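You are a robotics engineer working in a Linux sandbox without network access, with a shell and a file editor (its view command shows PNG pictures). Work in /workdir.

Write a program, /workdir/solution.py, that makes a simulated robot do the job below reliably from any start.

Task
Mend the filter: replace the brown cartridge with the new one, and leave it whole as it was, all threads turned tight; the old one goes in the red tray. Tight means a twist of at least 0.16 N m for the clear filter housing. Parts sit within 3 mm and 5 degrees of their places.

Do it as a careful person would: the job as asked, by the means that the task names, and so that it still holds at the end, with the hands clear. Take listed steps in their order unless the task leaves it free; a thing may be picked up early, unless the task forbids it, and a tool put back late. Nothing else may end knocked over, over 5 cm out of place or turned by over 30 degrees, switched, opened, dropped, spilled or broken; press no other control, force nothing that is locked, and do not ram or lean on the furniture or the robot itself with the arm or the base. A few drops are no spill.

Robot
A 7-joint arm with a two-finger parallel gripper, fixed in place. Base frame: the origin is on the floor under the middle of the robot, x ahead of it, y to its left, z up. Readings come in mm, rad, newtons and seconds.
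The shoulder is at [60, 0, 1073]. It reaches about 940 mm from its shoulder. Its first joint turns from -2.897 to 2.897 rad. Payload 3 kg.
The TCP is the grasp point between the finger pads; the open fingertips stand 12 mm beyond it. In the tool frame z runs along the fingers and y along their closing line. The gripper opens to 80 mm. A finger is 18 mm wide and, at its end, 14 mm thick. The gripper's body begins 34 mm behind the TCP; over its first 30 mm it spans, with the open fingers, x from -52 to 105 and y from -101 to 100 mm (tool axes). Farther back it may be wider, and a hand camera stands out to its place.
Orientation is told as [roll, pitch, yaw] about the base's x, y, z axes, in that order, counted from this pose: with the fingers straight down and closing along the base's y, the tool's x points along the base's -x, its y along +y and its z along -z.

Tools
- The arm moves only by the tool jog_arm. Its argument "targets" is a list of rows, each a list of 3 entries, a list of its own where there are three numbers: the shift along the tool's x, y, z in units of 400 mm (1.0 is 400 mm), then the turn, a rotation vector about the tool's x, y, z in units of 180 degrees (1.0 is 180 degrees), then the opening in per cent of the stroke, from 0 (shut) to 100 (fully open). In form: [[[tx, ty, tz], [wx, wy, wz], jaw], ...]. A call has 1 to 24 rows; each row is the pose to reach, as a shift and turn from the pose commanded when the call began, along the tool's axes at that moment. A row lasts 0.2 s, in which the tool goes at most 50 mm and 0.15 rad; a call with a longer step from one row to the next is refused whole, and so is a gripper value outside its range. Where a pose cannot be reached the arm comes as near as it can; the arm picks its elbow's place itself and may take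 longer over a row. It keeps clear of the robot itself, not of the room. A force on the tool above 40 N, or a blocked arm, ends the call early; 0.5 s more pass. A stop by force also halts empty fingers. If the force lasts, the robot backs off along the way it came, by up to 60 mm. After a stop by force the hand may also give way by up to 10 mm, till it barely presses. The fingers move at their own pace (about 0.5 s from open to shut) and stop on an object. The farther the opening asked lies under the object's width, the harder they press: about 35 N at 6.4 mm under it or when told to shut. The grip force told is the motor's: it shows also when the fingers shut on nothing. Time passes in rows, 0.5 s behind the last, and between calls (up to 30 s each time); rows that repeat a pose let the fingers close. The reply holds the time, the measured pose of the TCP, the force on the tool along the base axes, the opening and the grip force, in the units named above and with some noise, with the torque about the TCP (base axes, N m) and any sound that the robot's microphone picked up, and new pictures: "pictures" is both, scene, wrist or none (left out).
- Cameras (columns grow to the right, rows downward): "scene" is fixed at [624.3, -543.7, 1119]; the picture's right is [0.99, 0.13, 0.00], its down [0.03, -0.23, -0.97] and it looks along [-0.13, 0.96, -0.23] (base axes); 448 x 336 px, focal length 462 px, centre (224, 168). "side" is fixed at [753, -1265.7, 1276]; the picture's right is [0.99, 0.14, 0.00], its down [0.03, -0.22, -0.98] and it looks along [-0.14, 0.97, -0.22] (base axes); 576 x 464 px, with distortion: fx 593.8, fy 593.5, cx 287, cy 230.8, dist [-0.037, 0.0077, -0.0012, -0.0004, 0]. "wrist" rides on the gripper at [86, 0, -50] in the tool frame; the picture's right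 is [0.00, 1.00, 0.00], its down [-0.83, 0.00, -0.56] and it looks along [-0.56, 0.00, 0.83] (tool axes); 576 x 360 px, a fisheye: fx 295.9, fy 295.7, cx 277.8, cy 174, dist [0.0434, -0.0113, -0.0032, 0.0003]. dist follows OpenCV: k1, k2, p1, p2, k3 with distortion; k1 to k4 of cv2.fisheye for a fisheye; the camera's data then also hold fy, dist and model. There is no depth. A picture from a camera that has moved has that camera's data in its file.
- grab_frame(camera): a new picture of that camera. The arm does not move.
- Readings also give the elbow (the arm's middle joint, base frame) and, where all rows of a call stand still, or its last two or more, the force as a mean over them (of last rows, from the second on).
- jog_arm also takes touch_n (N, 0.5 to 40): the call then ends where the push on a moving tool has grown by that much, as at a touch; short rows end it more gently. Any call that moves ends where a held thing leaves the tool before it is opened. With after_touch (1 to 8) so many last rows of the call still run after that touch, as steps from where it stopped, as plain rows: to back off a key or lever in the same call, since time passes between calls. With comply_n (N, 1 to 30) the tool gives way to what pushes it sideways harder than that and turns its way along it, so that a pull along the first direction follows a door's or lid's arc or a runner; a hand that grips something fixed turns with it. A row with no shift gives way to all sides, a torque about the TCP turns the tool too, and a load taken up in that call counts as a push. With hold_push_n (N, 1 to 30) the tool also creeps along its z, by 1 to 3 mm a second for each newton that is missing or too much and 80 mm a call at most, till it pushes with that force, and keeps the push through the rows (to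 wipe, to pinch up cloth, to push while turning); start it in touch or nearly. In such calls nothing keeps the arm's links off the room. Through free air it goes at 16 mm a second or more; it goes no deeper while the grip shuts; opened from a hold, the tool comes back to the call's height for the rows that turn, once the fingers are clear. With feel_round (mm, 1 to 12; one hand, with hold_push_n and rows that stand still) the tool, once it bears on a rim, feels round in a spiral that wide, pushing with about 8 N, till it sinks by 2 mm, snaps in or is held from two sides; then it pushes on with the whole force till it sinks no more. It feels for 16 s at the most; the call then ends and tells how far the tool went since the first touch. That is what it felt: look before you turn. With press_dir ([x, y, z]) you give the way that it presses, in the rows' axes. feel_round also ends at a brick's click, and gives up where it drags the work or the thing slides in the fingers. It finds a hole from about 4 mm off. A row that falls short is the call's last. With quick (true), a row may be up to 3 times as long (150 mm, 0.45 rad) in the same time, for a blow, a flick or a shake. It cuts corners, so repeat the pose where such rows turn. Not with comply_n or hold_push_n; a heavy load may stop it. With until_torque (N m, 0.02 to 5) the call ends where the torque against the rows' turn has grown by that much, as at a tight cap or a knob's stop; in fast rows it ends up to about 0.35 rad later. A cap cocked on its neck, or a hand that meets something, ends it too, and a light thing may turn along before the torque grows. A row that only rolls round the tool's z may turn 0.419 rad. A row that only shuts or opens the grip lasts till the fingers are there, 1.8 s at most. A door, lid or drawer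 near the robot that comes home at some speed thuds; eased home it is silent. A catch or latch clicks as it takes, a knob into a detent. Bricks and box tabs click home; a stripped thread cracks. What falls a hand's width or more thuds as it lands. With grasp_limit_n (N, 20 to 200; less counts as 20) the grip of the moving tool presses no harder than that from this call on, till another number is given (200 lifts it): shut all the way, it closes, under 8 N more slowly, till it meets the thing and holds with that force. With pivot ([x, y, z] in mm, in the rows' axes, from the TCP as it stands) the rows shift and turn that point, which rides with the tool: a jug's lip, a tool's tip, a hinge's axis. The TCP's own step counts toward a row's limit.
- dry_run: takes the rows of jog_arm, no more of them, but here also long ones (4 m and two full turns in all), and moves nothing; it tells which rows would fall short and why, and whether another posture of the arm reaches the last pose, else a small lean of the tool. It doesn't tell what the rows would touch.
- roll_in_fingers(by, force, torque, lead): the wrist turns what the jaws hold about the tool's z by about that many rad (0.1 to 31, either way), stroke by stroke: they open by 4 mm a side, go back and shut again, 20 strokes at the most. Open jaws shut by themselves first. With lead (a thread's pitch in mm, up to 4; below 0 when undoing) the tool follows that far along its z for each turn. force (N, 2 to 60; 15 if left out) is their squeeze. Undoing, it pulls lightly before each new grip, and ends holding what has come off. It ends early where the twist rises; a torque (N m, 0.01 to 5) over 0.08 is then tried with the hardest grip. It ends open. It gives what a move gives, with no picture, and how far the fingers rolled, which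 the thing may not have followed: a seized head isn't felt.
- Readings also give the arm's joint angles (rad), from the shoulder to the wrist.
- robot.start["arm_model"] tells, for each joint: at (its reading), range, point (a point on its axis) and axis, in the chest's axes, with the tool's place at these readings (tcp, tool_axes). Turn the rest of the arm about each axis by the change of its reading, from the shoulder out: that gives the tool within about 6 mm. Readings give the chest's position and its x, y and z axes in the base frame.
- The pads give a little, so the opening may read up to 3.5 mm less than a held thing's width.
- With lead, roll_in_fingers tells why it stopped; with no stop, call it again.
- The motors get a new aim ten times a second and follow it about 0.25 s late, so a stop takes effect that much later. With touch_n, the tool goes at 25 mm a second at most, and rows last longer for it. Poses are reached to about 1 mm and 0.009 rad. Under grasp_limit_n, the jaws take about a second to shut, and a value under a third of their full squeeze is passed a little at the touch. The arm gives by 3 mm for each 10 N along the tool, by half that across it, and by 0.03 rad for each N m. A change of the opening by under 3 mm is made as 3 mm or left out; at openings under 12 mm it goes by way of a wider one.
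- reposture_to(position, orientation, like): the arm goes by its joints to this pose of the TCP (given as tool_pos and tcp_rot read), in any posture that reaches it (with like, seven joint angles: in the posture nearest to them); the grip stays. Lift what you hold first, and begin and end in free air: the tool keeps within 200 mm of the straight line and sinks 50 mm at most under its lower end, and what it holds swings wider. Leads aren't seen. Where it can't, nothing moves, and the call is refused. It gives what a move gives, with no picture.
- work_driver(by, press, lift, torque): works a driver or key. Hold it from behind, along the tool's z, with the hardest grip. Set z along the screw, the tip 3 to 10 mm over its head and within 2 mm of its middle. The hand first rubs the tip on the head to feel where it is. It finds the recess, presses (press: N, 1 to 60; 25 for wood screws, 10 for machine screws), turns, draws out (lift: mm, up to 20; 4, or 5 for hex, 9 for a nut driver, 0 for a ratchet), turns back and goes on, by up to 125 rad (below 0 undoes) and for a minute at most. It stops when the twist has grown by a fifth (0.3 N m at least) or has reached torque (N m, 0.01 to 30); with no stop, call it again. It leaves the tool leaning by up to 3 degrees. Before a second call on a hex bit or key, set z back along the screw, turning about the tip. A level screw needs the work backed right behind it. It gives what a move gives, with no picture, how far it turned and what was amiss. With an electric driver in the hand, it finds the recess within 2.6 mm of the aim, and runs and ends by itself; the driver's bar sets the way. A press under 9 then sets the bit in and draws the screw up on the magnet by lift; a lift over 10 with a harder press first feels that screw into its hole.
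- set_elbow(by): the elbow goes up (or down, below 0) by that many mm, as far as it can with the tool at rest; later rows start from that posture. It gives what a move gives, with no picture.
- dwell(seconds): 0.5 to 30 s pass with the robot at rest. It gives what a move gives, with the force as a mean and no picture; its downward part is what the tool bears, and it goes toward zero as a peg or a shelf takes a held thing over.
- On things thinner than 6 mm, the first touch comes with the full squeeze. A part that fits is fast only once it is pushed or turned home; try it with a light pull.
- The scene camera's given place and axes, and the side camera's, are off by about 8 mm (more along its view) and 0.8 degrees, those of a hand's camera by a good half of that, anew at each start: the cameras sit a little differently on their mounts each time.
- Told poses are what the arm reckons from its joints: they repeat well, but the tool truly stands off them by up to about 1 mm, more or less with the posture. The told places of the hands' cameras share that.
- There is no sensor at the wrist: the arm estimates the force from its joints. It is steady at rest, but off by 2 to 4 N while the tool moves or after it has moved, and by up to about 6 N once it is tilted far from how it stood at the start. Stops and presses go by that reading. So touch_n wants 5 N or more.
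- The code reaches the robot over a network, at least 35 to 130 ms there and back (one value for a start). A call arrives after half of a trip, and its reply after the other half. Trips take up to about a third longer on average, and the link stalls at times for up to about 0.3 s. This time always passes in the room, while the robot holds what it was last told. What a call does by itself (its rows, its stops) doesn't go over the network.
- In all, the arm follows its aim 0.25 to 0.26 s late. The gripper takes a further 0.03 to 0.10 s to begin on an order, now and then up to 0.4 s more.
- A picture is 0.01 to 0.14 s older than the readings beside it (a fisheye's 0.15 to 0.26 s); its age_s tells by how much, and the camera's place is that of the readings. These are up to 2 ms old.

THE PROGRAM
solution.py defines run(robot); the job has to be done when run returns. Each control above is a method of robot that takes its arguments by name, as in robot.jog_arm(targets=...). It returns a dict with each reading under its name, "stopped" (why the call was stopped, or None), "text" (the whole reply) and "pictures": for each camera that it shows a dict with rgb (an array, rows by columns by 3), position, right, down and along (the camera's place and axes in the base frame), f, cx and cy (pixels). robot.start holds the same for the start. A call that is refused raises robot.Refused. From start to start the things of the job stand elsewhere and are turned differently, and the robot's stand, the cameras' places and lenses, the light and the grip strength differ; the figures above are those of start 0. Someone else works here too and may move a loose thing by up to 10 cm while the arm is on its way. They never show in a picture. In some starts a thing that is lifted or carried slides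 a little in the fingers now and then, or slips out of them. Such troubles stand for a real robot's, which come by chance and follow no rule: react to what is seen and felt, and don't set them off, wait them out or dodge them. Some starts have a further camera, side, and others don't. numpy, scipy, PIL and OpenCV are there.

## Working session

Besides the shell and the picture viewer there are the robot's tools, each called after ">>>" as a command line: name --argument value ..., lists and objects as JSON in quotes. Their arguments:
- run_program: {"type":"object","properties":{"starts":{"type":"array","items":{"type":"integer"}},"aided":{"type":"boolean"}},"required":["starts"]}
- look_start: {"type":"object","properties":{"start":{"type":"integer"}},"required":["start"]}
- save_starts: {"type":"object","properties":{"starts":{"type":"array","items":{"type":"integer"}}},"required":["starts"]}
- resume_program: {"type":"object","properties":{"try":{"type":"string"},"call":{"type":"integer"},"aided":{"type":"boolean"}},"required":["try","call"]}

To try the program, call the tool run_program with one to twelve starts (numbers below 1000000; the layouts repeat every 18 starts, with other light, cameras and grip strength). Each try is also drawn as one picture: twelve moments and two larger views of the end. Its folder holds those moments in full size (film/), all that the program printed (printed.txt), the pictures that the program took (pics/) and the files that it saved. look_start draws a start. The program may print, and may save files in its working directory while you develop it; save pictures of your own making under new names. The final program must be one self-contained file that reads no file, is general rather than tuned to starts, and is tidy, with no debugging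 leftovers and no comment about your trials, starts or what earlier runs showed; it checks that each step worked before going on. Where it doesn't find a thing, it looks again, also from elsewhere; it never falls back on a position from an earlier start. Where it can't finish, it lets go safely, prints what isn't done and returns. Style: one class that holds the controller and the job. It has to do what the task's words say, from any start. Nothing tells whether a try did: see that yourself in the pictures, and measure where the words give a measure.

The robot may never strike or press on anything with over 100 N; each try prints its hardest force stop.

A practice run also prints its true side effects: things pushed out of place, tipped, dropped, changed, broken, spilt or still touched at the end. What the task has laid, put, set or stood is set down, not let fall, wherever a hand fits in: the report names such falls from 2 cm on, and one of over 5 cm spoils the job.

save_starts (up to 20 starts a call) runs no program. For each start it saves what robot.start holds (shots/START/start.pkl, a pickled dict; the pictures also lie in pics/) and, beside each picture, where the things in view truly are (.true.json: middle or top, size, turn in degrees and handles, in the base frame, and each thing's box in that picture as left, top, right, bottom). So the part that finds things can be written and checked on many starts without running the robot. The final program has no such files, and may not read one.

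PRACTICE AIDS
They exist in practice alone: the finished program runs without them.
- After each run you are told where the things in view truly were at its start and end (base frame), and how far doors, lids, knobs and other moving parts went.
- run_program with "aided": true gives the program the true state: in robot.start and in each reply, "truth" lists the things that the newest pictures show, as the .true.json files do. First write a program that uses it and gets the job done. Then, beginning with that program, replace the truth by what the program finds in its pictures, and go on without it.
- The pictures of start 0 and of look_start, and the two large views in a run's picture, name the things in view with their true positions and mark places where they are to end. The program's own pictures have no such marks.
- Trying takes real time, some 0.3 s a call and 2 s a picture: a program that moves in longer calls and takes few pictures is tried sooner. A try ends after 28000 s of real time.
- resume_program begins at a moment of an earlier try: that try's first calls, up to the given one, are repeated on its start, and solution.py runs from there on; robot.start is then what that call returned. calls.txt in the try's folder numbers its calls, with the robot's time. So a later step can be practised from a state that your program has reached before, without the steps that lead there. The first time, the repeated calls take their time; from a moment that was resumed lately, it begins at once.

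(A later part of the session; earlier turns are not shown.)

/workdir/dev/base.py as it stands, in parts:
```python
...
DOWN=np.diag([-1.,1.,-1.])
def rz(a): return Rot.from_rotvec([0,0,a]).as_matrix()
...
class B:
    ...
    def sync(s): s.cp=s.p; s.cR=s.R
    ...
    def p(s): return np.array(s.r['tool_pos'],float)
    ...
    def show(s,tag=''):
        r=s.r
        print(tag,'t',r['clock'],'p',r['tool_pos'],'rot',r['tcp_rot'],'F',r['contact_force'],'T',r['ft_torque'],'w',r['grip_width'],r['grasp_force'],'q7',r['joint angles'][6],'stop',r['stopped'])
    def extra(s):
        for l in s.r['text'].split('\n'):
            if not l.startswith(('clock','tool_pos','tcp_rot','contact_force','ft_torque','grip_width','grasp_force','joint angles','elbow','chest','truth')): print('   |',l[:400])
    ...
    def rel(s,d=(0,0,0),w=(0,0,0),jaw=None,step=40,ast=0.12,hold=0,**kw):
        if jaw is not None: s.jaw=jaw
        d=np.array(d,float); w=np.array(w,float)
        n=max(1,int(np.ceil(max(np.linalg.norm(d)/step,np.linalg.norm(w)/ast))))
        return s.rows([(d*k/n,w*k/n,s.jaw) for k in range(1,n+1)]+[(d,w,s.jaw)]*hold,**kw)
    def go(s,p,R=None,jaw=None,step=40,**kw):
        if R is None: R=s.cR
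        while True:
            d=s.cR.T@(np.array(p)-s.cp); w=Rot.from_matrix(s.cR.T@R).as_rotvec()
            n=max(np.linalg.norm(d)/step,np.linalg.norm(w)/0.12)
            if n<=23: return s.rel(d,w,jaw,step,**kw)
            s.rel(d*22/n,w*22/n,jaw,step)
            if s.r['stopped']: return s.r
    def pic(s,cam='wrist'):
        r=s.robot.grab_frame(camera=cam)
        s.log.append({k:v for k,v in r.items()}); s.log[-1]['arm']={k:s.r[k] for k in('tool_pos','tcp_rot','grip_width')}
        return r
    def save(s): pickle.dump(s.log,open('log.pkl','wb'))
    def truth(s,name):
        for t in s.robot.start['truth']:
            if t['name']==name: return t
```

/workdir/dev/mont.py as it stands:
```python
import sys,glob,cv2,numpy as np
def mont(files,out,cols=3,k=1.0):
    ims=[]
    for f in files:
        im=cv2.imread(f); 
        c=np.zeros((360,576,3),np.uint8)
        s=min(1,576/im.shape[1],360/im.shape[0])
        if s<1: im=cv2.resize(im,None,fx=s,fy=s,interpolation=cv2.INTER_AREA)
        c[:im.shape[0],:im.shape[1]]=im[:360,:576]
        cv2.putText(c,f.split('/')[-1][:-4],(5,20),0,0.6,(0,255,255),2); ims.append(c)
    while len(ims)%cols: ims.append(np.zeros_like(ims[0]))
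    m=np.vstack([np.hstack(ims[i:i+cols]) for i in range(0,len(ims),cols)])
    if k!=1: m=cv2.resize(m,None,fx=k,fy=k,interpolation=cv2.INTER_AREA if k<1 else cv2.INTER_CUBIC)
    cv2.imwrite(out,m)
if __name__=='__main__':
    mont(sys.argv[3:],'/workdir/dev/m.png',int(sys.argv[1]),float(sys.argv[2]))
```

View /workdir/runs/004_start0/film.png

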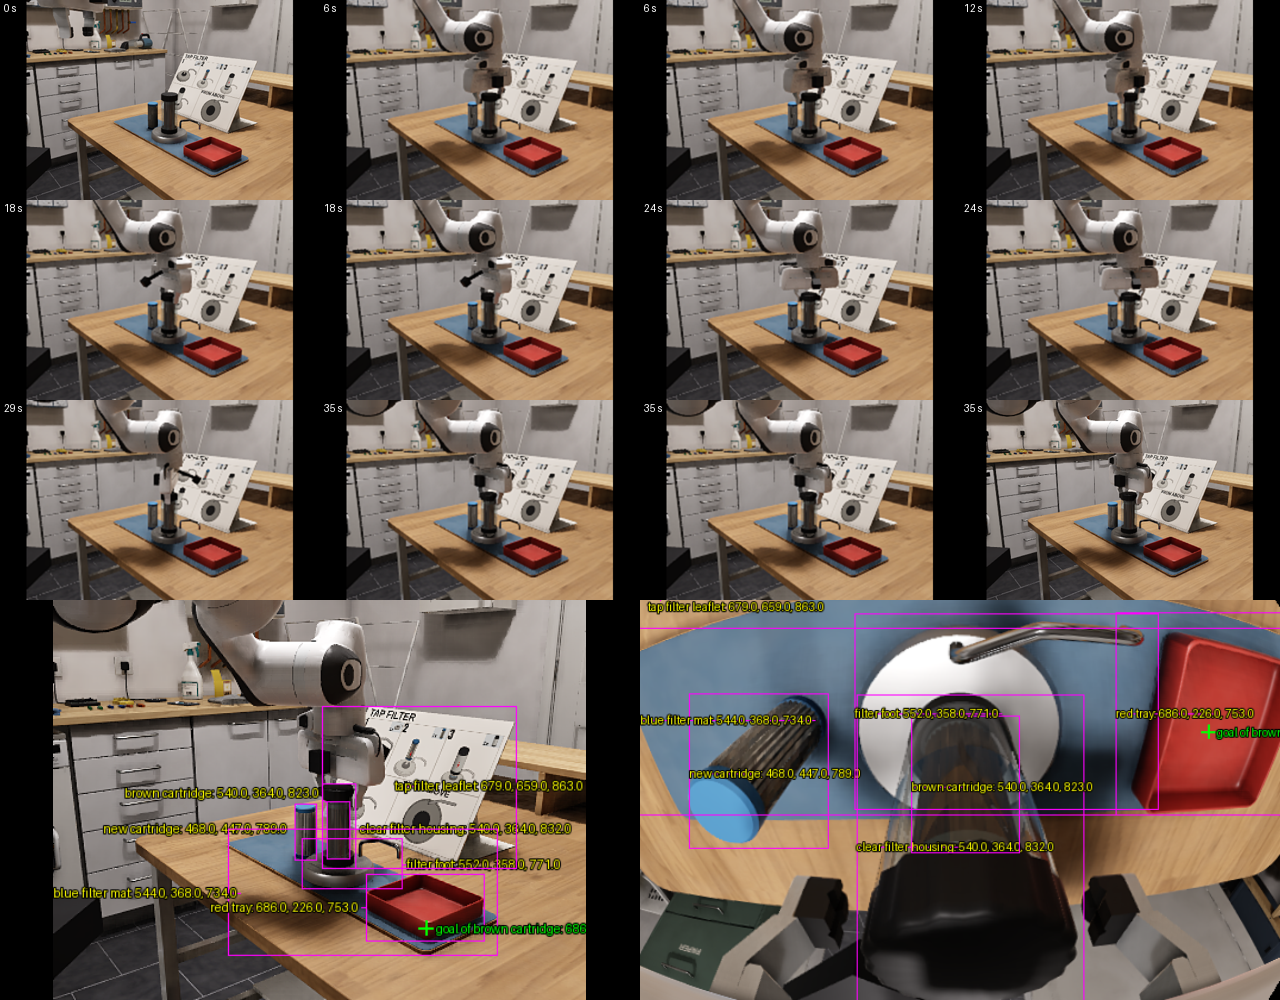

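```bash
cd /workdir; cat >> dev/base.py <<'EOF'
    def exact(s,p,R=None,**kw):
        if R is None: R=s.cR
        s.go(p,R,hold=2,**kw)
        if s.r['stopped']: return
        s.sync(); s.go(p,R,hold=2)
    def roll(s,**kw):
        s.r=s.robot.roll_in_fingers(**kw); s.sync(); s.show('roll'); s.extra(); print({k:v for k,v in s.r.items() if k not in('text','truth','pictures')})
EOF
cat > dev/e3.py <<'EOF'
def run(robot):
    b=B(robot)
    H=np.array(b.truth('clear filter housing')['centre'])
    R=rz(np.pi/4)@DOWN
    b.exact([H[0],H[1],1000],R); b.show(); b.extra()
    b.exact([H[0],H[1],885],R); b.show()
    b.roll(by=-25,force=35,lead=-3)
    r=b.pic(); print([t for t in r['truth'] if 'hous' in t['name'] or 'foot' in t['name']])
    if b.r['grip_width']<60:
        b.jaw=0
        b.rel((0,0,-10),step=2,hold=2,touch_n=15); b.show()
        if not b.r['stopped']:
            b.rel((0,0,-130),step=15,hold=2); b.show(); b.pic(); b.pic('scene')
    b.save()
EOF
cat dev/base.py dev/e3.py > solution.py
```

```text
(no output)
```

>>> run_program --starts '[0]' --aided true

```text
start 0: the program ran to its end; ended at 71 s after 6 calls; force stops 0; side effects: none; picture: runs/005_start0/film.png
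truly, at the start (base frame, mm): new cartridge middle [469.0, 448.0, 789.0], turned -9.0 degrees; clear filter housing middle [541.0, 364.0, 830.0], turned -45.0 degrees; brown cartridge middle [541.0, 364.0, 823.0], turned -45.0 degrees; red tray top [686.0, 226.0, 742.0], turned -45.0 degrees
truly, at the end (base frame, mm): new cartridge middle [469.0, 448.0, 789.0], turned -9.0 degrees; clear filter housing middle [541.0, 364.0, 837.0], turned 176.0 degrees; brown cartridge middle [541.0, 364.0, 823.0], turned -45.0 degrees; red tray top [686.0, 226.0, 742.0], turned -45.0 degrees; filter foot middle [553.0, 358.0, 771.0], turned -45.0 degrees; blue filter mat middle [544.0, 368.0, 734.0], turned -45.0 degrees; red tray middle [686.0, 226.0, 753.0], turned -45.0 degrees; tap filter leaflet middle [679.0, 659.0, 863.0], turned -46.0 degrees
 t 4.6 p [541.6, 363.9, 1000.3] rot [0.0, 0.002, 0.791] F [-0.2, 0.3, 0.2] T [-0.01, -0.04, -0.13] w 80.1 0.1 q7 -0.058 stop None
   | mean force: [-0.34, 0.23, 0.13]
   | joints allow a turn about the tool's z of: [2.094, -4.014]
 t 7.5 p [541.3, 363.5, 885.4] rot [0.003, -0.002, 0.784] F [0.0, 0.7, 0.1] T [0.03, -0.12, 0.13] w 80.1 0.1 q7 0.014 stop None
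roll t 71.0 p [541.5, 364.1, 893.2] rot [-0.002, -0.002, -1.649] F [1.5, -0.4, -0.7] T [0.07, 0.03, -0.07] w 72.9 0.1 q7 -3.531 stop None
   | mean force: [1.56, -0.43, -0.7]
   | fingers rolled: -16.406
   | strokes: 6
{'stopped': None, 'clock': 71.0, 'tool_pos': [541.5, 364.1, 893.2], 'tcp_rot': [-0.002, -0.002, -1.649], 'contact_force': [1.5, -0.4, -0.7], 'mean force': [1.56, -0.43, -0.7], 'ft_torque': [0.07, 0.03, -0.07], 'grip_width': 72.9, 'grasp_force': 0.1, 'joint angles': [-0.25, 0.667, 0.972, 1.97, -0.714, 0.895, -3.531], 'elbow': [302.0, 9.0, 1293.1], 'chest position': [-0.1, -0.0, 1073.0], 'chest axes': [[1.0, 0.0, 0.0], [0.0, 1.0, 0.0], [0.0, 0.0, 1.0]], 'fingers rolled': -16.406, 'strokes': 6}
[{'name': 'clear filter housing', 'centre': [541.0, 364.0, 837.0], 'size': [59.0, 59.0, 139.0], 'yaw': 176.0, 'tilt': 0, 'foot_top_z': [768.0, 907.0]}, {'name': 'filter foot', 'centre': [553.0, 358.0, 771.0], 'size': [155.0, 139.0, 66.0], 'yaw': -45.0, 'tilt': 0, 'foot_top_z': [738.0, 804.0]}]
```

```bash
cd /workdir; cat runs/005_start0/calls.txt; cat > dev/e4.py <<'EOF'
def run(robot):
    b=B(robot)
    b.jaw=b.r['grip_width']/0.8
    b.roll(by=-25,force=35,lead=-3)
    r=b.pic(); print([t for t in r['truth'] if 'hous' in t['name'] or 'foot' in t['name']])
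    if b.r['grip_width']<60:
        b.jaw=0
        b.rel((0,0,-10),step=2,hold=2,touch_n=15); b.show()
        if not b.r['stopped']:
            b.rel((0,0,-130),step=15,hold=2); b.show(); b.pic(); b.pic('scene')
    b.save()
EOF
cat dev/base.py dev/e4.py > solution.py
```

```text
1 3.4 s jog_arm
2 4.6 s jog_arm
3 6.3 s jog_arm
4 7.5 s jog_arm
5 71.0 s roll_in_fingers
6 71.1 s grab_frame
```

>>> resume_program --try "005_start0" --call 5 --aided true

```text
start 0: the program ran to its end; ended at 93 s after 6 calls; force stops 0; side effects: tap filter housing is still touched; picture: runs/006_start0/film.png
truly, at the start (base frame, mm): new cartridge middle [469.0, 448.0, 789.0], turned -9.0 degrees; clear filter housing middle [541.0, 364.0, 830.0], turned -45.0 degrees; brown cartridge middle [541.0, 364.0, 823.0], turned -45.0 degrees; red tray top [686.0, 226.0, 742.0], turned -45.0 degrees
truly, at the end (base frame, mm): new cartridge middle [469.0, 448.0, 789.0], turned -9.0 degrees; clear filter housing middle [542.0, 364.0, 983.0], turned -14.0 degrees; brown cartridge middle [541.0, 364.0, 823.0], turned -45.0 degrees; red tray top [686.0, 226.0, 742.0], turned -45.0 degrees; filter foot middle [553.0, 358.0, 771.0], turned -45.0 degrees; blue filter mat middle [544.0, 368.0, 734.0], turned -45.0 degrees; red tray middle [686.0, 226.0, 753.0], turned -45.0 degrees; tap filter leaflet middle [679.0, 659.0, 863.0], turned -46.0 degrees
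roll t 87.8 p [542.4, 364.2, 899.2] rot [-0.007, -0.002, -1.826] F [1.1, 0.4, -1.9] T [0.09, 0.16, 0.05] w 57.9 35.2 q7 -3.386 stop it has come off its thread and is still held
   | fingers rolled: -2.967
   | strokes: 2
   | stopped: it has come off its thread and is still held
{'stopped': 'it has come off its thread and is still held', 'clock': 87.8, 'tool_pos': [542.4, 364.2, 899.2], 'tcp_rot': [-0.007, -0.002, -1.826], 'contact_force': [1.1, 0.4, -1.9], 'ft_torque': [0.09, 0.16, 0.05], 'grip_width': 57.9, 'grasp_force': 35.2, 'joint angles': [-0.232, 0.635, 0.948, 1.97, -0.663, 0.888, -3.386], 'elbow': [294.9, 13.0, 1298.8], 'chest position': [-0.1, -0.0, 1073.0], 'chest axes': [[1.0, 0.0, 0.0], [0.0, 1.0, 0.0], [0.0, 0.0, 1.0]], 'fingers rolled': -2.967, 'strokes': 2}
[{'name': 'clear filter housing', 'centre': [541.0, 364.0, 843.0], 'size': [59.0, 59.0, 139.0], 'yaw': -14.0, 'tilt': 0, 'foot_top_z': [773.0, 913.0]}, {'name': 'filter foot', 'centre': [553.0, 358.0, 771.0], 'size': [155.0, 139.0, 66.0], 'yaw': -45.0, 'tilt': 0, 'foot_top_z': [738.0, 804.0]}]
 t 90.0 p [542.8, 364.9, 909.4] rot [-0.007, 0.0, -1.826] F [0.7, -0.1, -0.5] T [0.23, 0.06, -0.02] w 57.9 34.4 q7 -3.396 stop None
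 t 92.9 p [543.0, 364.4, 1039.5] rot [-0.007, 0.0, -1.826] F [1.3, 0.5, -0.9] T [0.18, 0.13, -0.19] w 57.9 35.4 q7 -3.519 stop None
```

```bash
cd /workdir; cat runs/006_start0/calls.txt; cat > dev/e5.py <<'EOF'
def run(robot):
    b=B(robot); b.jaw=0
    H=np.array([541,364.]); u=np.array([np.cos(-np.pi/4),np.sin(-np.pi/4)])
    R=rz(0)@DOWN
    b.go(b.p,R,hold=1); b.show()
    P=H-u*230
    R=rz(np.pi/4)@DOWN
    b.exact([P[0],P[1],1040],R); b.show(); b.pic()
    b.go([P[0],P[1],875],R,hold=2); b.show()
    b.rel((0,0,20),step=1.5,touch_n=6); b.show('down'); b.extra()
    b.rel(jaw=100,hold=2); b.show()
    b.rel((0,0,-80)); b.pic()
    b.exact([H[0],H[1],950],R); b.pic()
    b.exact([H[0],H[1],862],R); b.pic()
    b.rel(jaw=0,hold=3); b.show('grip')
    for k in range(8):
        b.rel((0,0,-2),hold=2); b.show('pull')
    b.rel((0,0,-50),step=10,hold=2); b.show('pull'); b.pic(); b.pic('scene')
    T=[686,226]
    b.exact([T[0],T[1],930],R); b.pic()
    b.go([T[0],T[1],845],R,hold=2); b.show()
    b.rel((0,0,20),step=1.5,touch_n=6); b.show('down'); b.extra()
    b.rel(jaw=100,hold=2); b.show()
    b.rel((0,0,-100)); b.pic()
    b.exact([H[0],H[1],950],R); b.pic()
    b.exact([H[0]+20,H[1]+20,840],R); b.pic()
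    b.exact([H[0]-20,H[1]-20,830],R); r=b.pic(); b.pic('scene'); print(r['truth'])
    b.save()
EOF
cat dev/base.py dev/e5.py > solution.py
```

```text
1 3.4 s jog_arm
2 4.6 s jog_arm
3 6.3 s jog_arm
4 7.5 s jog_arm
5 71.0 s roll_in_fingers
6 87.8 s roll_in_fingers
7 87.9 s grab_frame
8 90.0 s jog_arm
9 92.9 s jog_arm
10 93.0 s grab_frame
11 93.2 s grab_frame
```

>>> resume_program --try "006_start0" --call 9 --aided true

```text
start 0: the program ran to its end; ended at 139 s after 45 calls; force stops 2, the hardest at 51 N; side effects: none; picture: runs/007_start0/film.png
truly, at the start (base frame, mm): new cartridge middle [469.0, 448.0, 789.0], turned -9.0 degrees; clear filter housing middle [541.0, 364.0, 830.0], turned -45.0 degrees; brown cartridge middle [541.0, 364.0, 823.0], turned -45.0 degrees; red tray top [686.0, 226.0, 742.0], turned -45.0 degrees
truly, at the end (base frame, mm): new cartridge middle [468.0, 447.0, 789.0], turned -9.0 degrees; clear filter housing middle [517.0, 365.0, 839.0], turned 16.0 degrees; brown cartridge middle [517.0, 366.0, 823.0], turned -49.0 degrees; red tray top [685.0, 226.0, 742.0], turned -45.0 degrees; filter foot middle [530.0, 361.0, 771.0], turned -36.0 degrees; blue filter mat middle [544.0, 368.0, 734.0], turned -45.0 degrees; red tray middle [685.0, 226.0, 753.0], turned -45.0 degrees
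.02, -0.04] w 57.9 34.5 q7 -3.643 stop None
pull t 117.3 p [542.5, 364.3, 892.0] rot [-0.002, 0.005, -1.255] F [0.4, -0.6, -0.8] T [0.04, -0.05, 0.05] w 57.9 34.8 q7 -3.644 stop None
pull t 118.5 p [542.5, 364.1, 894.4] rot [-0.002, 0.006, -1.253] F [0.5, -1.1, -0.1] T [0.11, 0.03, 0.0] w 57.9 34.6 q7 -3.644 stop None
pull t 119.8 p [542.5, 364.2, 895.9] rot [-0.002, 0.006, -1.253] F [0.5, -0.4, 0.5] T [0.06, 0.14, -0.04] w 57.9 35.0 q7 -3.644 stop None
pull t 121.9 p [542.8, 363.7, 946.2] rot [-0.002, 0.006, -1.253] F [1.8, -1.6, -0.7] T [0.34, 0.06, -0.06] w 57.9 35.6 q7 -3.644 stop None
 t 126.7 p [398.9, 292.0, 954.2] rot [0.183, 0.023, -1.04] F [7.5, 6.0, 12.4] T [0.9, -1.36, -0.14] w 66.3 34.0 q7 -3.622 stop stopped in row 2: the force on the tool passed its limit at 51 N (the readings are from after the stop); the commanded pose is now the measured one
down t 128.7 p [402.0, 294.2, 952.2] rot [0.228, 0.028, -1.042] F [7.1, 3.3, 5.9] T [0.85, -1.18, -0.24] w 66.3 35.1 q7 -3.613 stop stopped in row 7: the force on the tool changed by as much as was asked; the commanded pose now lies on the row's line, as far along as the tool got
   | joints allow a turn about the tool's z of: [5.585, 0.0]
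   | stops so far: 2, the hardest at 51 N
   | stopped in row 7: the force on the tool changed by as much as was asked; the commanded pose now lies on the row's line, as far along as the tool got
 t 130.6 p [402.6, 294.1, 954.4] rot [0.242, 0.026, -1.039] F [6.3, 3.0, 6.7] T [0.19, -0.13, 0.08] w 80.1 0.6 q7 -3.615 stop None
[{'name': 'new cartridge', 'centre': [468.0, 447.0, 789.0], 'size': [40.0, 40.0, 103.0], 'yaw': -9.0, 'tilt': 0, 'foot_top_z': [738.0, 841.0]}, {'name': 'clear filter housing', 'centre': [517.0, 365.0, 839.0], 'size': [59.0, 59.0, 139.0], 'yaw': 16.0, 'tilt': 0, 'foot_top_z': [769.0, 908.0]}, {'name': 'brown cartridge', 'centre': [517.0, 366.0, 823.0], 'size': [40.0, 40.0, 103.0], 'yaw': -49.0, 'tilt': 0, 'foot_top_z': [772.0, 875.0]}, {'name': 'red tray', 'top': [685.0, 226.0, 742.0], 'size': [120.0, 120.0], 'yaw': -45.0}, {'name': 'filter foot', 'centre': [530.0, 361.0, 771.0], 'size': [155.0, 139.0, 66.0], 'yaw': -36.0, 'tilt': 0, 'foot_top_z': [738.0, 804.0]}, {'name': 'blue filter mat', 'centre': [544.0, 368.0, 734.0], 'size': [560.0, 170.0, 8.0], 'yaw': -45.0, 'tilt': 0, 'foot_top_z': [730.0, 738.0]}, {'name': 'red tray', 'centre': [685.0, 226.0, 753.0], 'size': [130.0, 130.0, 30.0], 'yaw': -45.0, 'tilt': 0, 'foot_top_z': [738.0, 768.0]}]
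```

```bash
cd /workdir; head -22 runs/007_start0/printed.txt | cut -c1-330
```

```text
 t 95.1 p [544.2, 363.7, 1039.7] rot [0.0, 0.003, -1.257] F [1.7, -1.6, 0.5] T [0.36, 0.2, 0.14] w 57.9 35.2 q7 -3.641 stop None
 t 96.8 p [543.5, 363.9, 1039.8] rot [-0.001, 0.003, -1.255] F [1.8, -1.6, 0.5] T [0.35, 0.22, 0.13] w 57.9 35.2 q7 -3.641 stop None
 t 99.0 p [541.3, 364.6, 889.9] rot [-0.001, 0.003, -1.255] F [-5.7, -5.1, 35.2] T [-0.02, 0.18, 0.09] w 57.9 35.6 q7 -3.641 stop None
down t 100.3 p [541.4, 364.6, 890.0] rot [0.0, 0.005, -1.255] F [-1.8, -2.7, 5.0] T [0.23, 0.05, 0.18] w 57.9 35.3 q7 -3.639 stop stopped in row 4: the force on the tool passed its limit at 43 N (the readings are from after the stop); the commanded pose is now the measured one
   | joints allow a turn about the tool's z of: [5.76, 0.0]
   | stops so far: 1, the hardest at 43 N
   | stopped in row 4: the force on the tool passed its limit at 43 N (the readings are from after the stop); the commanded pose is now the measured one
 t 102.6 p [541.3, 364.6, 890.0] rot [0.0, 0.005, -1.255] F [1.7, -0.5, 2.2] T [0.18, 0.09, 0.21] w 80.1 0.1 q7 -3.639 stop None
grip t 109.9 p [541.8, 363.7, 880.6] rot [-0.002, 0.005, -1.253] F [-1.9, 0.0, 2.3] T [0.03, -0.01, -0.11] w 57.9 35.0 q7 -3.643 stop None
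pull t 111.1 p [542.6, 364.1, 882.2] rot [-0.005, 0.005, -1.253] F [-0.7, -0.6, -0.2] T [0.07, 0.03, -0.06] w 57.9 35.1 q7 -3.644 stop None
pull t 112.3 p [542.6, 363.9, 883.8] rot [-0.002, 0.005, -1.255] F [-0.1, -0.1, 0.5] T [0.03, -0.14, -0.03] w 57.9 34.7 q7 -3.643 stop None
pull t 113.6 p [542.4, 364.0, 885.8] rot [-0.002, 0.005, -1.255] F [0.9, 0.7, 0.2] T [-0.07, -0.05, -0.07] w 57.9 35.3 q7 -3.643 stop None
pull t 114.8 p [542.6, 364.0, 887.7] rot [-0.002, 0.005, -1.255] F [2.3, -0.4, -0.7] T [0.01, 0.09, -0.05] w 57.9 35.2 q7 -3.643 stop None
pull t 116.1 p [542.5, 364.0, 890.5] rot [-0.002, 0.005, -1.255] F [0.9, -0.4, -1.3] T [0.02, 0.02, -0.04] w 57.9 34.5 q7 -3.643 stop None
pull t 117.3 p [542.5, 364.3, 892.0] rot [-0.002, 0.005, -1.255] F [0.4, -0.6, -0.8] T [0.04, -0.05, 0.05] w 57.9 34.8 q7 -3.644 stop None
pull t 118.5 p [542.5, 364.1, 894.4] rot [-0.002, 0.006, -1.253] F [0.5, -1.1, -0.1] T [0.11, 0.03, 0.0] w 57.9 34.6 q7 -3.644 stop None
pull t 119.8 p [542.5, 364.2, 895.9] rot [-0.002, 0.006, -1.253] F [0.5, -0.4, 0.5] T [0.06, 0.14, -0.04] w 57.9 35.0 q7 -3.644 stop None
pull t 121.9 p [542.8, 363.7, 946.2] rot [-0.002, 0.006, -1.253] F [1.8, -1.6, -0.7] T [0.34, 0.06, -0.06] w 57.9 35.6 q7 -3.644 stop None
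 t 126.7 p [398.9, 292.0, 954.2] rot [0.183, 0.023, -1.04] F [7.5, 6.0, 12.4] T [0.9, -1.36, -0.14] w 66.3 34.0 q7 -3.622 stop stopped in row 2: the force on the tool passed its limit at 51 N (the readings are from after the stop); the commanded pose is now the measured one
down t 128.7 p [402.0, 294.2, 952.2] rot [0.228, 0.028, -1.042] F [7.1, 3.3, 5.9] T [0.85, -1.18, -0.24] w 66.3 35.1 q7 -3.613 stop stopped in row 7: the force on the tool changed by as much as was asked; the commanded pose now lies on the row's line, as far along as the tool got
   | joints allow a turn about the tool's z of: [5.585, 0.0]
   | stops so far: 2, the hardest at 51 N
```

```bash
cd /workdir; cat >> dev/base.py <<'EOF'
    def unwind(s,q=-0.5):
        d=q-s.r['joint angles'][6]
        s.rel(w=(0,0,d),ast=0.4,hold=1); s.sync()
    def chk(s,p):
        if s.r['stopped'] or np.linalg.norm(s.p-np.array(p))>6:
            s.show('FAIL'); s.extra(); s.save(); raise RuntimeError('short')
EOF
python3 - <<'EOF'
s=open('/workdir/dev/base.py').read()
s=s.replace("""        if s.r['stopped']: return
        s.sync(); s.go(p,R,hold=2)""","""        s.chk(p)
        s.sync(); s.go(p,R,hold=2)""")
open('/workdir/dev/base.py','w').write(s)
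s=open('/workdir/dev/e5.py').read()
s=s.replace("""    R=rz(0)@DOWN
    b.go(b.p,R,hold=1); b.show()
""","    b.unwind(); b.show()\n")
open('/workdir/dev/e5.py','w').write(s)
EOF
cat dev/base.py dev/e5.py > solution.py
```

```text
(no output)
```

>>> resume_program --try "006_start0" --call 9 --aided true

```text
start 0: the program ran to its end; ended at 148 s after 45 calls; force stops 0; side effects: none; picture: runs/008_start0/film.png
truly, at the start (base frame, mm): new cartridge middle [469.0, 448.0, 789.0], turned -9.0 degrees; clear filter housing middle [541.0, 364.0, 830.0], turned -45.0 degrees; brown cartridge middle [541.0, 364.0, 823.0], turned -45.0 degrees; red tray top [686.0, 226.0, 742.0], turned -45.0 degrees
truly, at the end (base frame, mm): new cartridge middle [469.0, 448.0, 789.0], turned -9.0 degrees; clear filter housing middle [378.0, 527.0, 807.0], turned 135.0 degrees; brown cartridge middle [686.0, 227.0, 793.0], turned -45.0 degrees; red tray top [686.0, 226.0, 742.0], turned -45.0 degrees; filter foot middle [553.0, 358.0, 771.0], turned -45.0 degrees; blue filter mat middle [544.0, 368.0, 734.0], turned -45.0 degrees; red tray middle [686.0, 226.0, 753.0], turned -45.0 degrees; tap filter leaflet middle [679.0, 659.0, 863.0], turned -46.0 degrees
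truly, parts that move: pizza box lid flap turns from 90 (shut) to 0 (open) degrees: 0 at the start, 0 to 0 on the way, 0 at the end
02, 0.787] F [1.7, 0.6, -0.7] T [-0.01, 0.13, 0.04] w 39.9 35.8 q7 0.096 stop None
pull t 122.1 p [540.9, 363.4, 874.5] rot [0.002, -0.002, 0.787] F [1.1, 0.3, -1.6] T [0.03, 0.07, 0.08] w 39.9 35.3 q7 0.094 stop None
pull t 123.4 p [541.0, 363.5, 876.1] rot [0.002, -0.002, 0.787] F [1.2, 0.5, -1.8] T [-0.03, 0.09, 0.07] w 39.9 34.9 q7 0.093 stop None
pull t 124.6 p [540.9, 363.5, 878.2] rot [0.002, -0.002, 0.787] F [1.6, -0.1, -1.0] T [0.1, 0.09, 0.09] w 39.9 35.2 q7 0.091 stop None
pull t 126.6 p [540.8, 363.6, 927.8] rot [0.002, -0.002, 0.787] F [0.8, 0.2, 0.1] T [-0.03, -0.08, 0.01] w 39.9 34.6 q7 0.056 stop None
 t 132.2 p [685.6, 226.5, 844.5] rot [-0.002, 0.002, 0.787] F [1.1, 1.7, -0.6] T [-0.04, 0.11, 0.04] w 39.9 35.0 q7 -0.215 stop None
down t 135.2 p [686.2, 226.5, 832.1] rot [-0.002, 0.002, 0.787] F [1.3, 1.7, 2.1] T [-0.05, 0.02, 0.07] w 39.9 35.1 q7 -0.211 stop stopped in row 12: the force on the tool changed by as much as was asked; the commanded pose now lies on the row's line, as far along as the tool got
   | joints allow a turn about the tool's z of: [2.967, -3.665]
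   | stopped in row 12: the force on the tool changed by as much as was asked; the commanded pose now lies on the row's line, as far along as the tool got
 t 136.6 p [686.2, 226.5, 832.1] rot [-0.002, 0.002, 0.787] F [1.4, 1.9, 1.7] T [-0.06, 0.03, 0.07] w 80.1 0.2 q7 -0.211 stop None
[{'name': 'new cartridge', 'centre': [469.0, 448.0, 789.0], 'size': [40.0, 40.0, 103.0], 'yaw': -9.0, 'tilt': 0, 'foot_top_z': [738.0, 841.0]}, {'name': 'clear filter housing', 'centre': [378.0, 527.0, 807.0], 'size': [59.0, 59.0, 139.0], 'yaw': 135.0, 'tilt': 0, 'foot_top_z': [738.0, 877.0]}, {'name': 'brown cartridge', 'centre': [686.0, 227.0, 793.0], 'size': [40.0, 40.0, 103.0], 'yaw': -45.0, 'tilt': 0, 'foot_top_z': [742.0, 845.0]}, {'name': 'red tray', 'top': [686.0, 226.0, 742.0], 'size': [120.0, 120.0], 'yaw': -45.0}, {'name': 'filter foot', 'centre': [553.0, 358.0, 771.0], 'size': [155.0, 139.0, 66.0], 'yaw': -45.0, 'tilt': 0, 'foot_top_z': [738.0, 804.0]}, {'name': 'blue filter mat', 'centre': [544.0, 368.0, 734.0], 'size': [560.0, 170.0, 8.0], 'yaw': -45.0, 'tilt': 0, 'foot_top_z': [730.0, 738.0]}, {'name': 'red tray', 'centre': [686.0, 226.0, 753.0], 'size': [130.0, 130.0, 30.0], 'yaw': -45.0, 'tilt': 0, 'foot_top_z': [738.0, 768.0]}, {'name': 'tap filter leaflet', 'centre': [679.0, 659.0, 863.0], 'size': [420.0, 193.0, 265.0], 'yaw': -46.0, 'tilt': 0, 'foot_top_z': [730.0, 995.0]}]
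```

```bash
cd /workdir; head -16 runs/008_start0/printed.txt | cut -c1-200; cat runs/008_start0/calls.txt | tr '\n' ';'; python3 dev/mont.py 3 1 $(ls runs/008_start0/pics/*.png | tail -12)
```

```text
 t 95.3 p [543.3, 364.1, 1040.0] rot [0.006, 0.0, 1.447] F [1.2, 0.1, -1.0] T [0.14, -0.07, 0.02] w 57.9 35.1 q7 -0.682 stop None
 t 98.8 p [378.2, 526.5, 1040.5] rot [0.0, 0.0, 0.777] F [0.0, 0.6, 0.3] T [-0.04, -0.12, -0.03] w 57.9 34.6 q7 0.393 stop None
 t 101.0 p [377.4, 526.7, 875.2] rot [0.0, 0.0, 0.777] F [0.7, 1.5, -0.1] T [-0.04, 0.05, 0.06] w 57.9 35.2 q7 0.539 stop None
down t 103.8 p [378.2, 526.9, 863.4] rot [0.0, 0.0, 0.777] F [2.1, 2.0, 3.0] T [-0.01, 0.04, 0.08] w 57.9 35.0 q7 0.546 stop stopped in row 11: the force on the tool changed by as much as was asked; t
   | joints allow a turn about the tool's z of: [2.443, -4.538]
   | stopped in row 11: the force on the tool changed by as much as was asked; the commanded pose now lies on the row's line, as far along as the tool got
 t 105.2 p [378.2, 526.9, 863.5] rot [0.0, -0.002, 0.777] F [1.8, 1.9, 2.8] T [-0.03, 0.02, 0.08] w 80.1 0.0 q7 0.546 stop None
grip t 114.7 p [540.9, 363.4, 862.2] rot [0.002, -0.002, 0.787] F [0.5, -0.7, 1.5] T [0.08, -0.13, 0.15] w 39.9 35.4 q7 0.105 stop None
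pull t 115.9 p [540.6, 363.3, 863.9] rot [0.002, -0.002, 0.787] F [-0.3, -0.1, -0.3] T [0.1, -0.12, 0.09] w 39.9 35.0 q7 0.103 stop None
pull t 117.1 p [540.8, 363.3, 865.7] rot [0.002, -0.002, 0.787] F [0.0, 0.6, -1.0] T [-0.02, -0.05, 0.05] w 39.9 34.9 q7 0.101 stop None
pull t 118.4 p [540.9, 363.5, 868.3] rot [0.002, -0.002, 0.787] F [0.8, 0.8, -1.1] T [-0.05, -0.02, 0.02] w 39.9 35.5 q7 0.099 stop None
pull t 119.6 p [540.8, 363.5, 870.0] rot [0.002, -0.002, 0.787] F [1.1, 1.3, -1.0] T [-0.07, 0.02, -0.03] w 39.9 35.5 q7 0.098 stop None
pull t 120.9 p [540.9, 363.5, 871.9] rot [0.002, -0.002, 0.787] F [1.7, 0.6, -0.7] T [-0.01, 0.13, 0.04] w 39.9 35.8 q7 0.096 stop None
pull t 122.1 p [540.9, 363.4, 874.5] rot [0.002, -0.002, 0.787] F [1.1, 0.3, -1.6] T [0.03, 0.07, 0.08] w 39.9 35.3 q7 0.094 stop None
pull t 123.4 p [541.0, 363.5, 876.1] rot [0.002, -0.002, 0.787] F [1.2, 0.5, -1.8] T [-0.03, 0.09, 0.07] w 39.9 34.9 q7 0.093 stop None
pull t 124.6 p [540.9, 363.5, 878.2] rot [0.002, -0.002, 0.787] F [1.6, -0.1, -1.0] T [0.1, 0.09, 0.09] w 39.9 35.2 q7 0.091 stop None
1 3.4 s jog_arm;2 4.6 s jog_arm;3 6.3 s jog_arm;4 7.5 s jog_arm;5 71.0 s roll_in_fingers;6 87.8 s roll_in_fingers;7 87.9 s grab_frame;8 90.0 s jog_arm;9 92.9 s jog_arm;10 95.3 s jog_arm;11 97.5 s jog_arm;12 98.8 s jog_arm;13 98.9 s grab_frame;14 101.0 s jog_arm;15 103.8 s jog_arm;16 105.2 s jog_arm;17 106.2 s jog_arm;18 106.3 s grab_frame;19 108.6 s jog_arm;20 109.8 s jog_arm;21 110.0 s grab_frame;22 111.6 s jog_arm;23 112.8 s jog_arm;24 113.0 s grab_frame;25 114.7 s jog_arm;26 115.9 s jog_arm;27 117.1 s jog_arm;28 118.4 s jog_arm;29 119.6 s jog_arm;30 120.9 s jog_arm;31 122.1 s jog_arm;32 123.4 s jog_arm;33 124.6 s jog_arm;34 126.6 s jog_arm;35 126.8 s grab_frame;36 126.9 s grab_frame;37 129.2 s jog_arm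;38 130.4 s jog_arm;39 130.6 s grab_frame;40 132.2 s jog_arm;41 135.2 s jog_arm;42 136.6 s jog_arm;43 137.9 s jog_arm;44 138.0 s grab_frame;45 140.3 s jog_arm;46 141.5 s jog_arm;47 141.7 s grab_frame;48 143.3 s jog_arm;49 144.5 s jog_arm;50 144.7 s grab_frame;51 146.1 s jog_arm;52 147.4 s jog_arm;53 147.5 s grab_frame;54 147.7 s grab_frame;
```

View /workdir/dev/m.png

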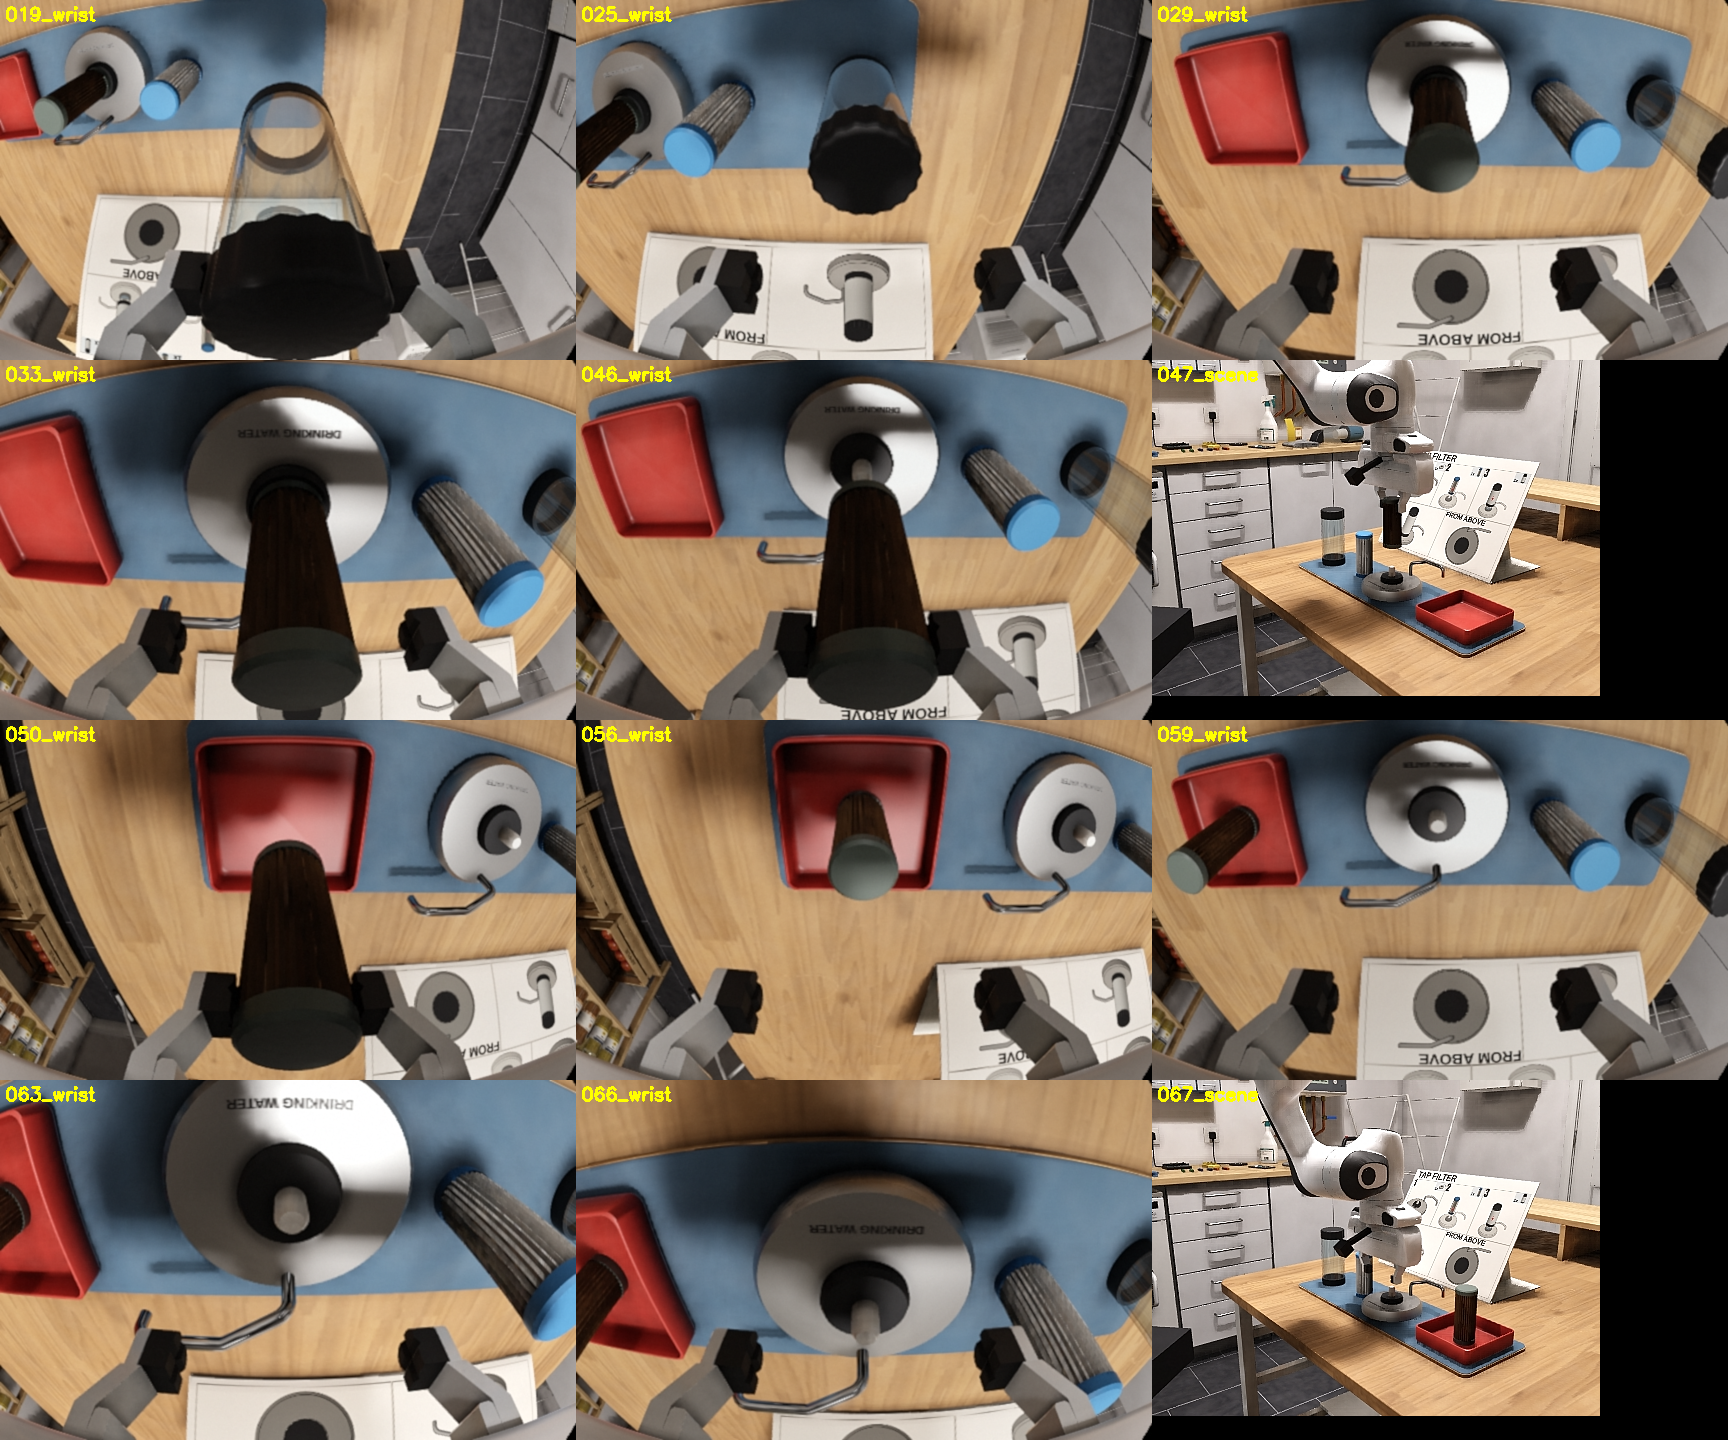

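```bash
cd /workdir; cat > dev/e6.py <<'EOF'
def run(robot):
    b=B(robot); b.jaw=100
    H=np.array([541,364.]); u=np.array([np.cos(-np.pi/4),np.sin(-np.pi/4)])
    R=rz(np.pi/4)@DOWN
    b.rel((0,0,-130))
    R2=rz(-np.pi/4)@DOWN
    b.exact([469,448,950],R2); b.pic()
    b.exact([469,448,828],R2); b.pic()
    b.rel(jaw=0,hold=3); b.show('grip')
    b.rel((0,0,-110),hold=2); b.pic()
    b.exact([H[0],H[1],920],R); b.pic()
    for off in (0,2,3.5,5,7):
        b.exact([H[0]+off*u[0],H[1]+off*u[1],900],R)
        b.rel((0,0,46),step=2,touch_n=6); b.show('down %s'%off); r=b.pic(); print([t for t in r['truth'] if 'new' in t['name']])
        b.go([b.p[0],b.p[1],900],hold=1)
    b.exact([H[0],H[1],900],R)
    b.rel((0,0,46),step=2,touch_n=8); b.show('down')
    b.rel(jaw=100,hold=2); b.show()
    b.rel((0,0,-100)); r=b.pic(); print([t for t in r['truth'] if 'new' in t['name']])
    b.exact([378,527,950],R); b.pic()
    b.exact([378,527,863],R)
    b.rel(jaw=0,hold=3); b.show('grip')
    b.rel((0,0,-170),hold=2); b.pic()
    b.exact([H[0],H[1],1030],R); b.pic()
    b.exact([H[0],H[1],1010],R); b.pic()
    b.rel((0,0,100),step=5,touch_n=8); b.show('down');  b.pic()
    b.rel((0,0,30),step=2,touch_n=8); b.show('down'); r=b.pic(); print([t for t in r['truth'] if 'hous' in t['name']])
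    b.save()
EOF
cat dev/base.py dev/e6.py > solution.py
```

```text
(no output)
```

>>> resume_program --try "008_start0" --call 52 --aided true

```text
start 0: the program ran to its end; ended at 246 s after 62 calls; force stops 0; side effects: tap filter housing is still touched; picture: runs/009_start0/film.png
truly, at the start (base frame, mm): new cartridge middle [469.0, 448.0, 789.0], turned -9.0 degrees; clear filter housing middle [541.0, 364.0, 830.0], turned -45.0 degrees; brown cartridge middle [541.0, 364.0, 823.0], turned -45.0 degrees; red tray top [686.0, 226.0, 742.0], turned -45.0 degrees
truly, at the end (base frame, mm): new cartridge middle [470.0, 448.0, 789.0], turned -9.0 degrees; clear filter housing middle [541.0, 364.0, 839.0], turned 135.0 degrees; brown cartridge middle [686.0, 227.0, 793.0], turned -45.0 degrees; red tray top [686.0, 226.0, 742.0], turned -45.0 degrees; filter foot middle [553.0, 358.0, 771.0], turned -45.0 degrees; blue filter mat middle [544.0, 368.0, 734.0], turned -45.0 degrees; red tray middle [686.0, 226.0, 753.0], turned -45.0 degrees; tap filter leaflet middle [679.0, 659.0, 863.0], turned -46.0 degrees
truly, parts that move: pizza box lid flap turns from 90 (shut) to 0 (open) degrees: 0 at the start, 0 to 0 on the way, 0 at the end
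 t 173.7 p [540.8, 363.4, 853.9] rot [-0.002, 0.006, 0.787] F [-0.3, 0.2, 2.2] T [0.01, -0.08, -0.06] w 0.0 26.4 q7 0.14 stop None
[{'name': 'new cartridge', 'centre': [470.0, 448.0, 789.0], 'size': [40.0, 40.0, 103.0], 'yaw': -9.0, 'tilt': 0, 'foot_top_z': [738.0, 841.0]}]
down 2 t 182.8 p [542.5, 362.8, 854.5] rot [-0.002, 0.005, 0.778] F [1.9, 1.2, 3.1] T [0.01, 0.09, 0.04] w 0.0 26.3 q7 0.14 stop None
[{'name': 'new cartridge', 'centre': [470.0, 448.0, 789.0], 'size': [40.0, 40.0, 103.0], 'yaw': -9.0, 'tilt': 0, 'foot_top_z': [738.0, 841.0]}]
down 3.5 t 191.9 p [543.1, 361.1, 853.4] rot [-0.002, 0.002, 0.787] F [1.9, 1.3, 2.4] T [-0.12, 0.18, -0.05] w 0.0 26.5 q7 0.127 stop None
[{'name': 'new cartridge', 'centre': [470.0, 448.0, 789.0], 'size': [40.0, 40.0, 103.0], 'yaw': -9.0, 'tilt': 0, 'foot_top_z': [738.0, 841.0]}]
down 5 t 201.1 p [545.1, 361.0, 853.4] rot [0.005, -0.003, 0.787] F [0.5, 1.6, 2.2] T [-0.1, 0.11, 0.14] w 0.0 26.3 q7 0.127 stop None
[{'name': 'new cartridge', 'centre': [470.0, 448.0, 789.0], 'size': [40.0, 40.0, 103.0], 'yaw': -9.0, 'tilt': 0, 'foot_top_z': [738.0, 841.0]}]
down 7 t 210.2 p [545.5, 359.3, 854.6] rot [-0.002, 0.002, 0.787] F [1.4, 0.0, 1.7] T [0.03, 0.03, 0.07] w 0.0 26.9 q7 0.126 stop None
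[{'name': 'new cartridge', 'centre': [470.0, 448.0, 789.0], 'size': [40.0, 40.0, 103.0], 'yaw': -9.0, 'tilt': 0, 'foot_top_z': [738.0, 841.0]}]
down t 219.3 p [541.2, 363.8, 854.8] rot [-0.002, 0.002, 0.787] F [0.6, 1.1, 1.7] T [0.02, 0.03, 0.21] w 0.0 25.8 q7 0.133 stop None
 t 220.9 p [541.4, 363.7, 854.3] rot [0.005, -0.005, 0.783] F [0.9, 1.8, 1.2] T [-0.16, -0.06, 0.15] w 80.1 0.0 q7 0.129 stop None
[{'name': 'new cartridge', 'centre': [470.0, 448.0, 789.0], 'size': [40.0, 40.0, 103.0], 'yaw': -9.0, 'tilt': 0, 'foot_top_z': [738.0, 841.0]}]
grip t 230.4 p [378.3, 527.2, 863.5] rot [0.004, 0.005, 0.784] F [2.3, -0.4, 1.2] T [0.08, 0.1, 0.01] w 57.9 35.1 q7 0.543 stop None
down t 243.6 p [541.5, 364.2, 910.3] rot [-0.009, -0.001, 0.785] F [0.3, -0.1, -0.2] T [0.12, 0.08, 0.12] w 57.9 34.8 q7 0.087 stop None
down t 246.3 p [541.4, 364.2, 894.8] rot [-0.002, 0.0, 0.785] F [2.8, 1.0, 2.3] T [0.29, 0.35, 0.09] w 57.9 34.9 q7 0.096 stop stopped in row 9: the force on the tool changed by as much as was asked; the commanded pose now lies on the row's line, as far along as the tool got
[{'name': 'clear filter housing', 'centre': [541.0, 364.0, 839.0], 'size': [59.0, 59.0, 139.0], 'yaw': 135.0, 'tilt': 0, 'foot_top_z': [769.0, 908.0]}]
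```

```bash
cd /workdir; head -2 runs/009_start0/printed.txt | cut -c1-300; sed -n 52,62p runs/009_start0/calls.txt | tr '\n' ';'; python3 dev/mont.py 3 1 $(ls runs/009_start0/pics/*.png | tail -16 | head -3)
```

```text
grip t 159.2 p [469.1, 448.3, 827.7] rot [-0.005, 0.002, -0.782] F [0.6, 0.3, 1.3] T [0.01, 0.13, -0.07] w 39.6 35.2 q7 1.819 stop None
down 0 t 173.7 p [540.8, 363.4, 853.9] rot [-0.002, 0.006, 0.787] F [-0.3, 0.2, 2.2] T [0.01, -0.08, -0.06] w 0.0 26.4 q7 0.14 stop None
52 147.4 s jog_arm;53 148.8 s jog_arm;54 152.7 s jog_arm;55 153.9 s jog_arm;56 154.1 s grab_frame;57 155.9 s jog_arm;58 157.2 s jog_arm;59 157.3 s grab_frame;60 159.2 s jog_arm;61 160.5 s jog_arm;62 160.6 s grab_frame;
```

View /workdir/dev/m.png

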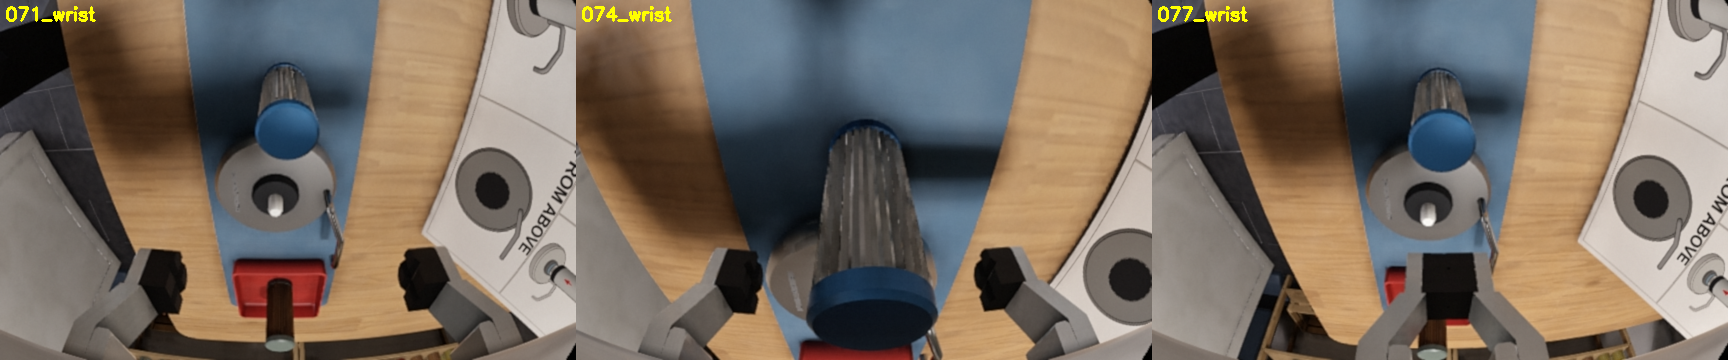

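```bash
cd /workdir; cat > dev/e7.py <<'EOF'
def run(robot):
    b=B(robot); b.jaw=0
    b.show()
    b.rel((0,0,-110),hold=2); b.show(); b.extra(); b.pic()
    b.save()
EOF
cat dev/base.py dev/e7.py > solution.py
```

```text
(no output)
```

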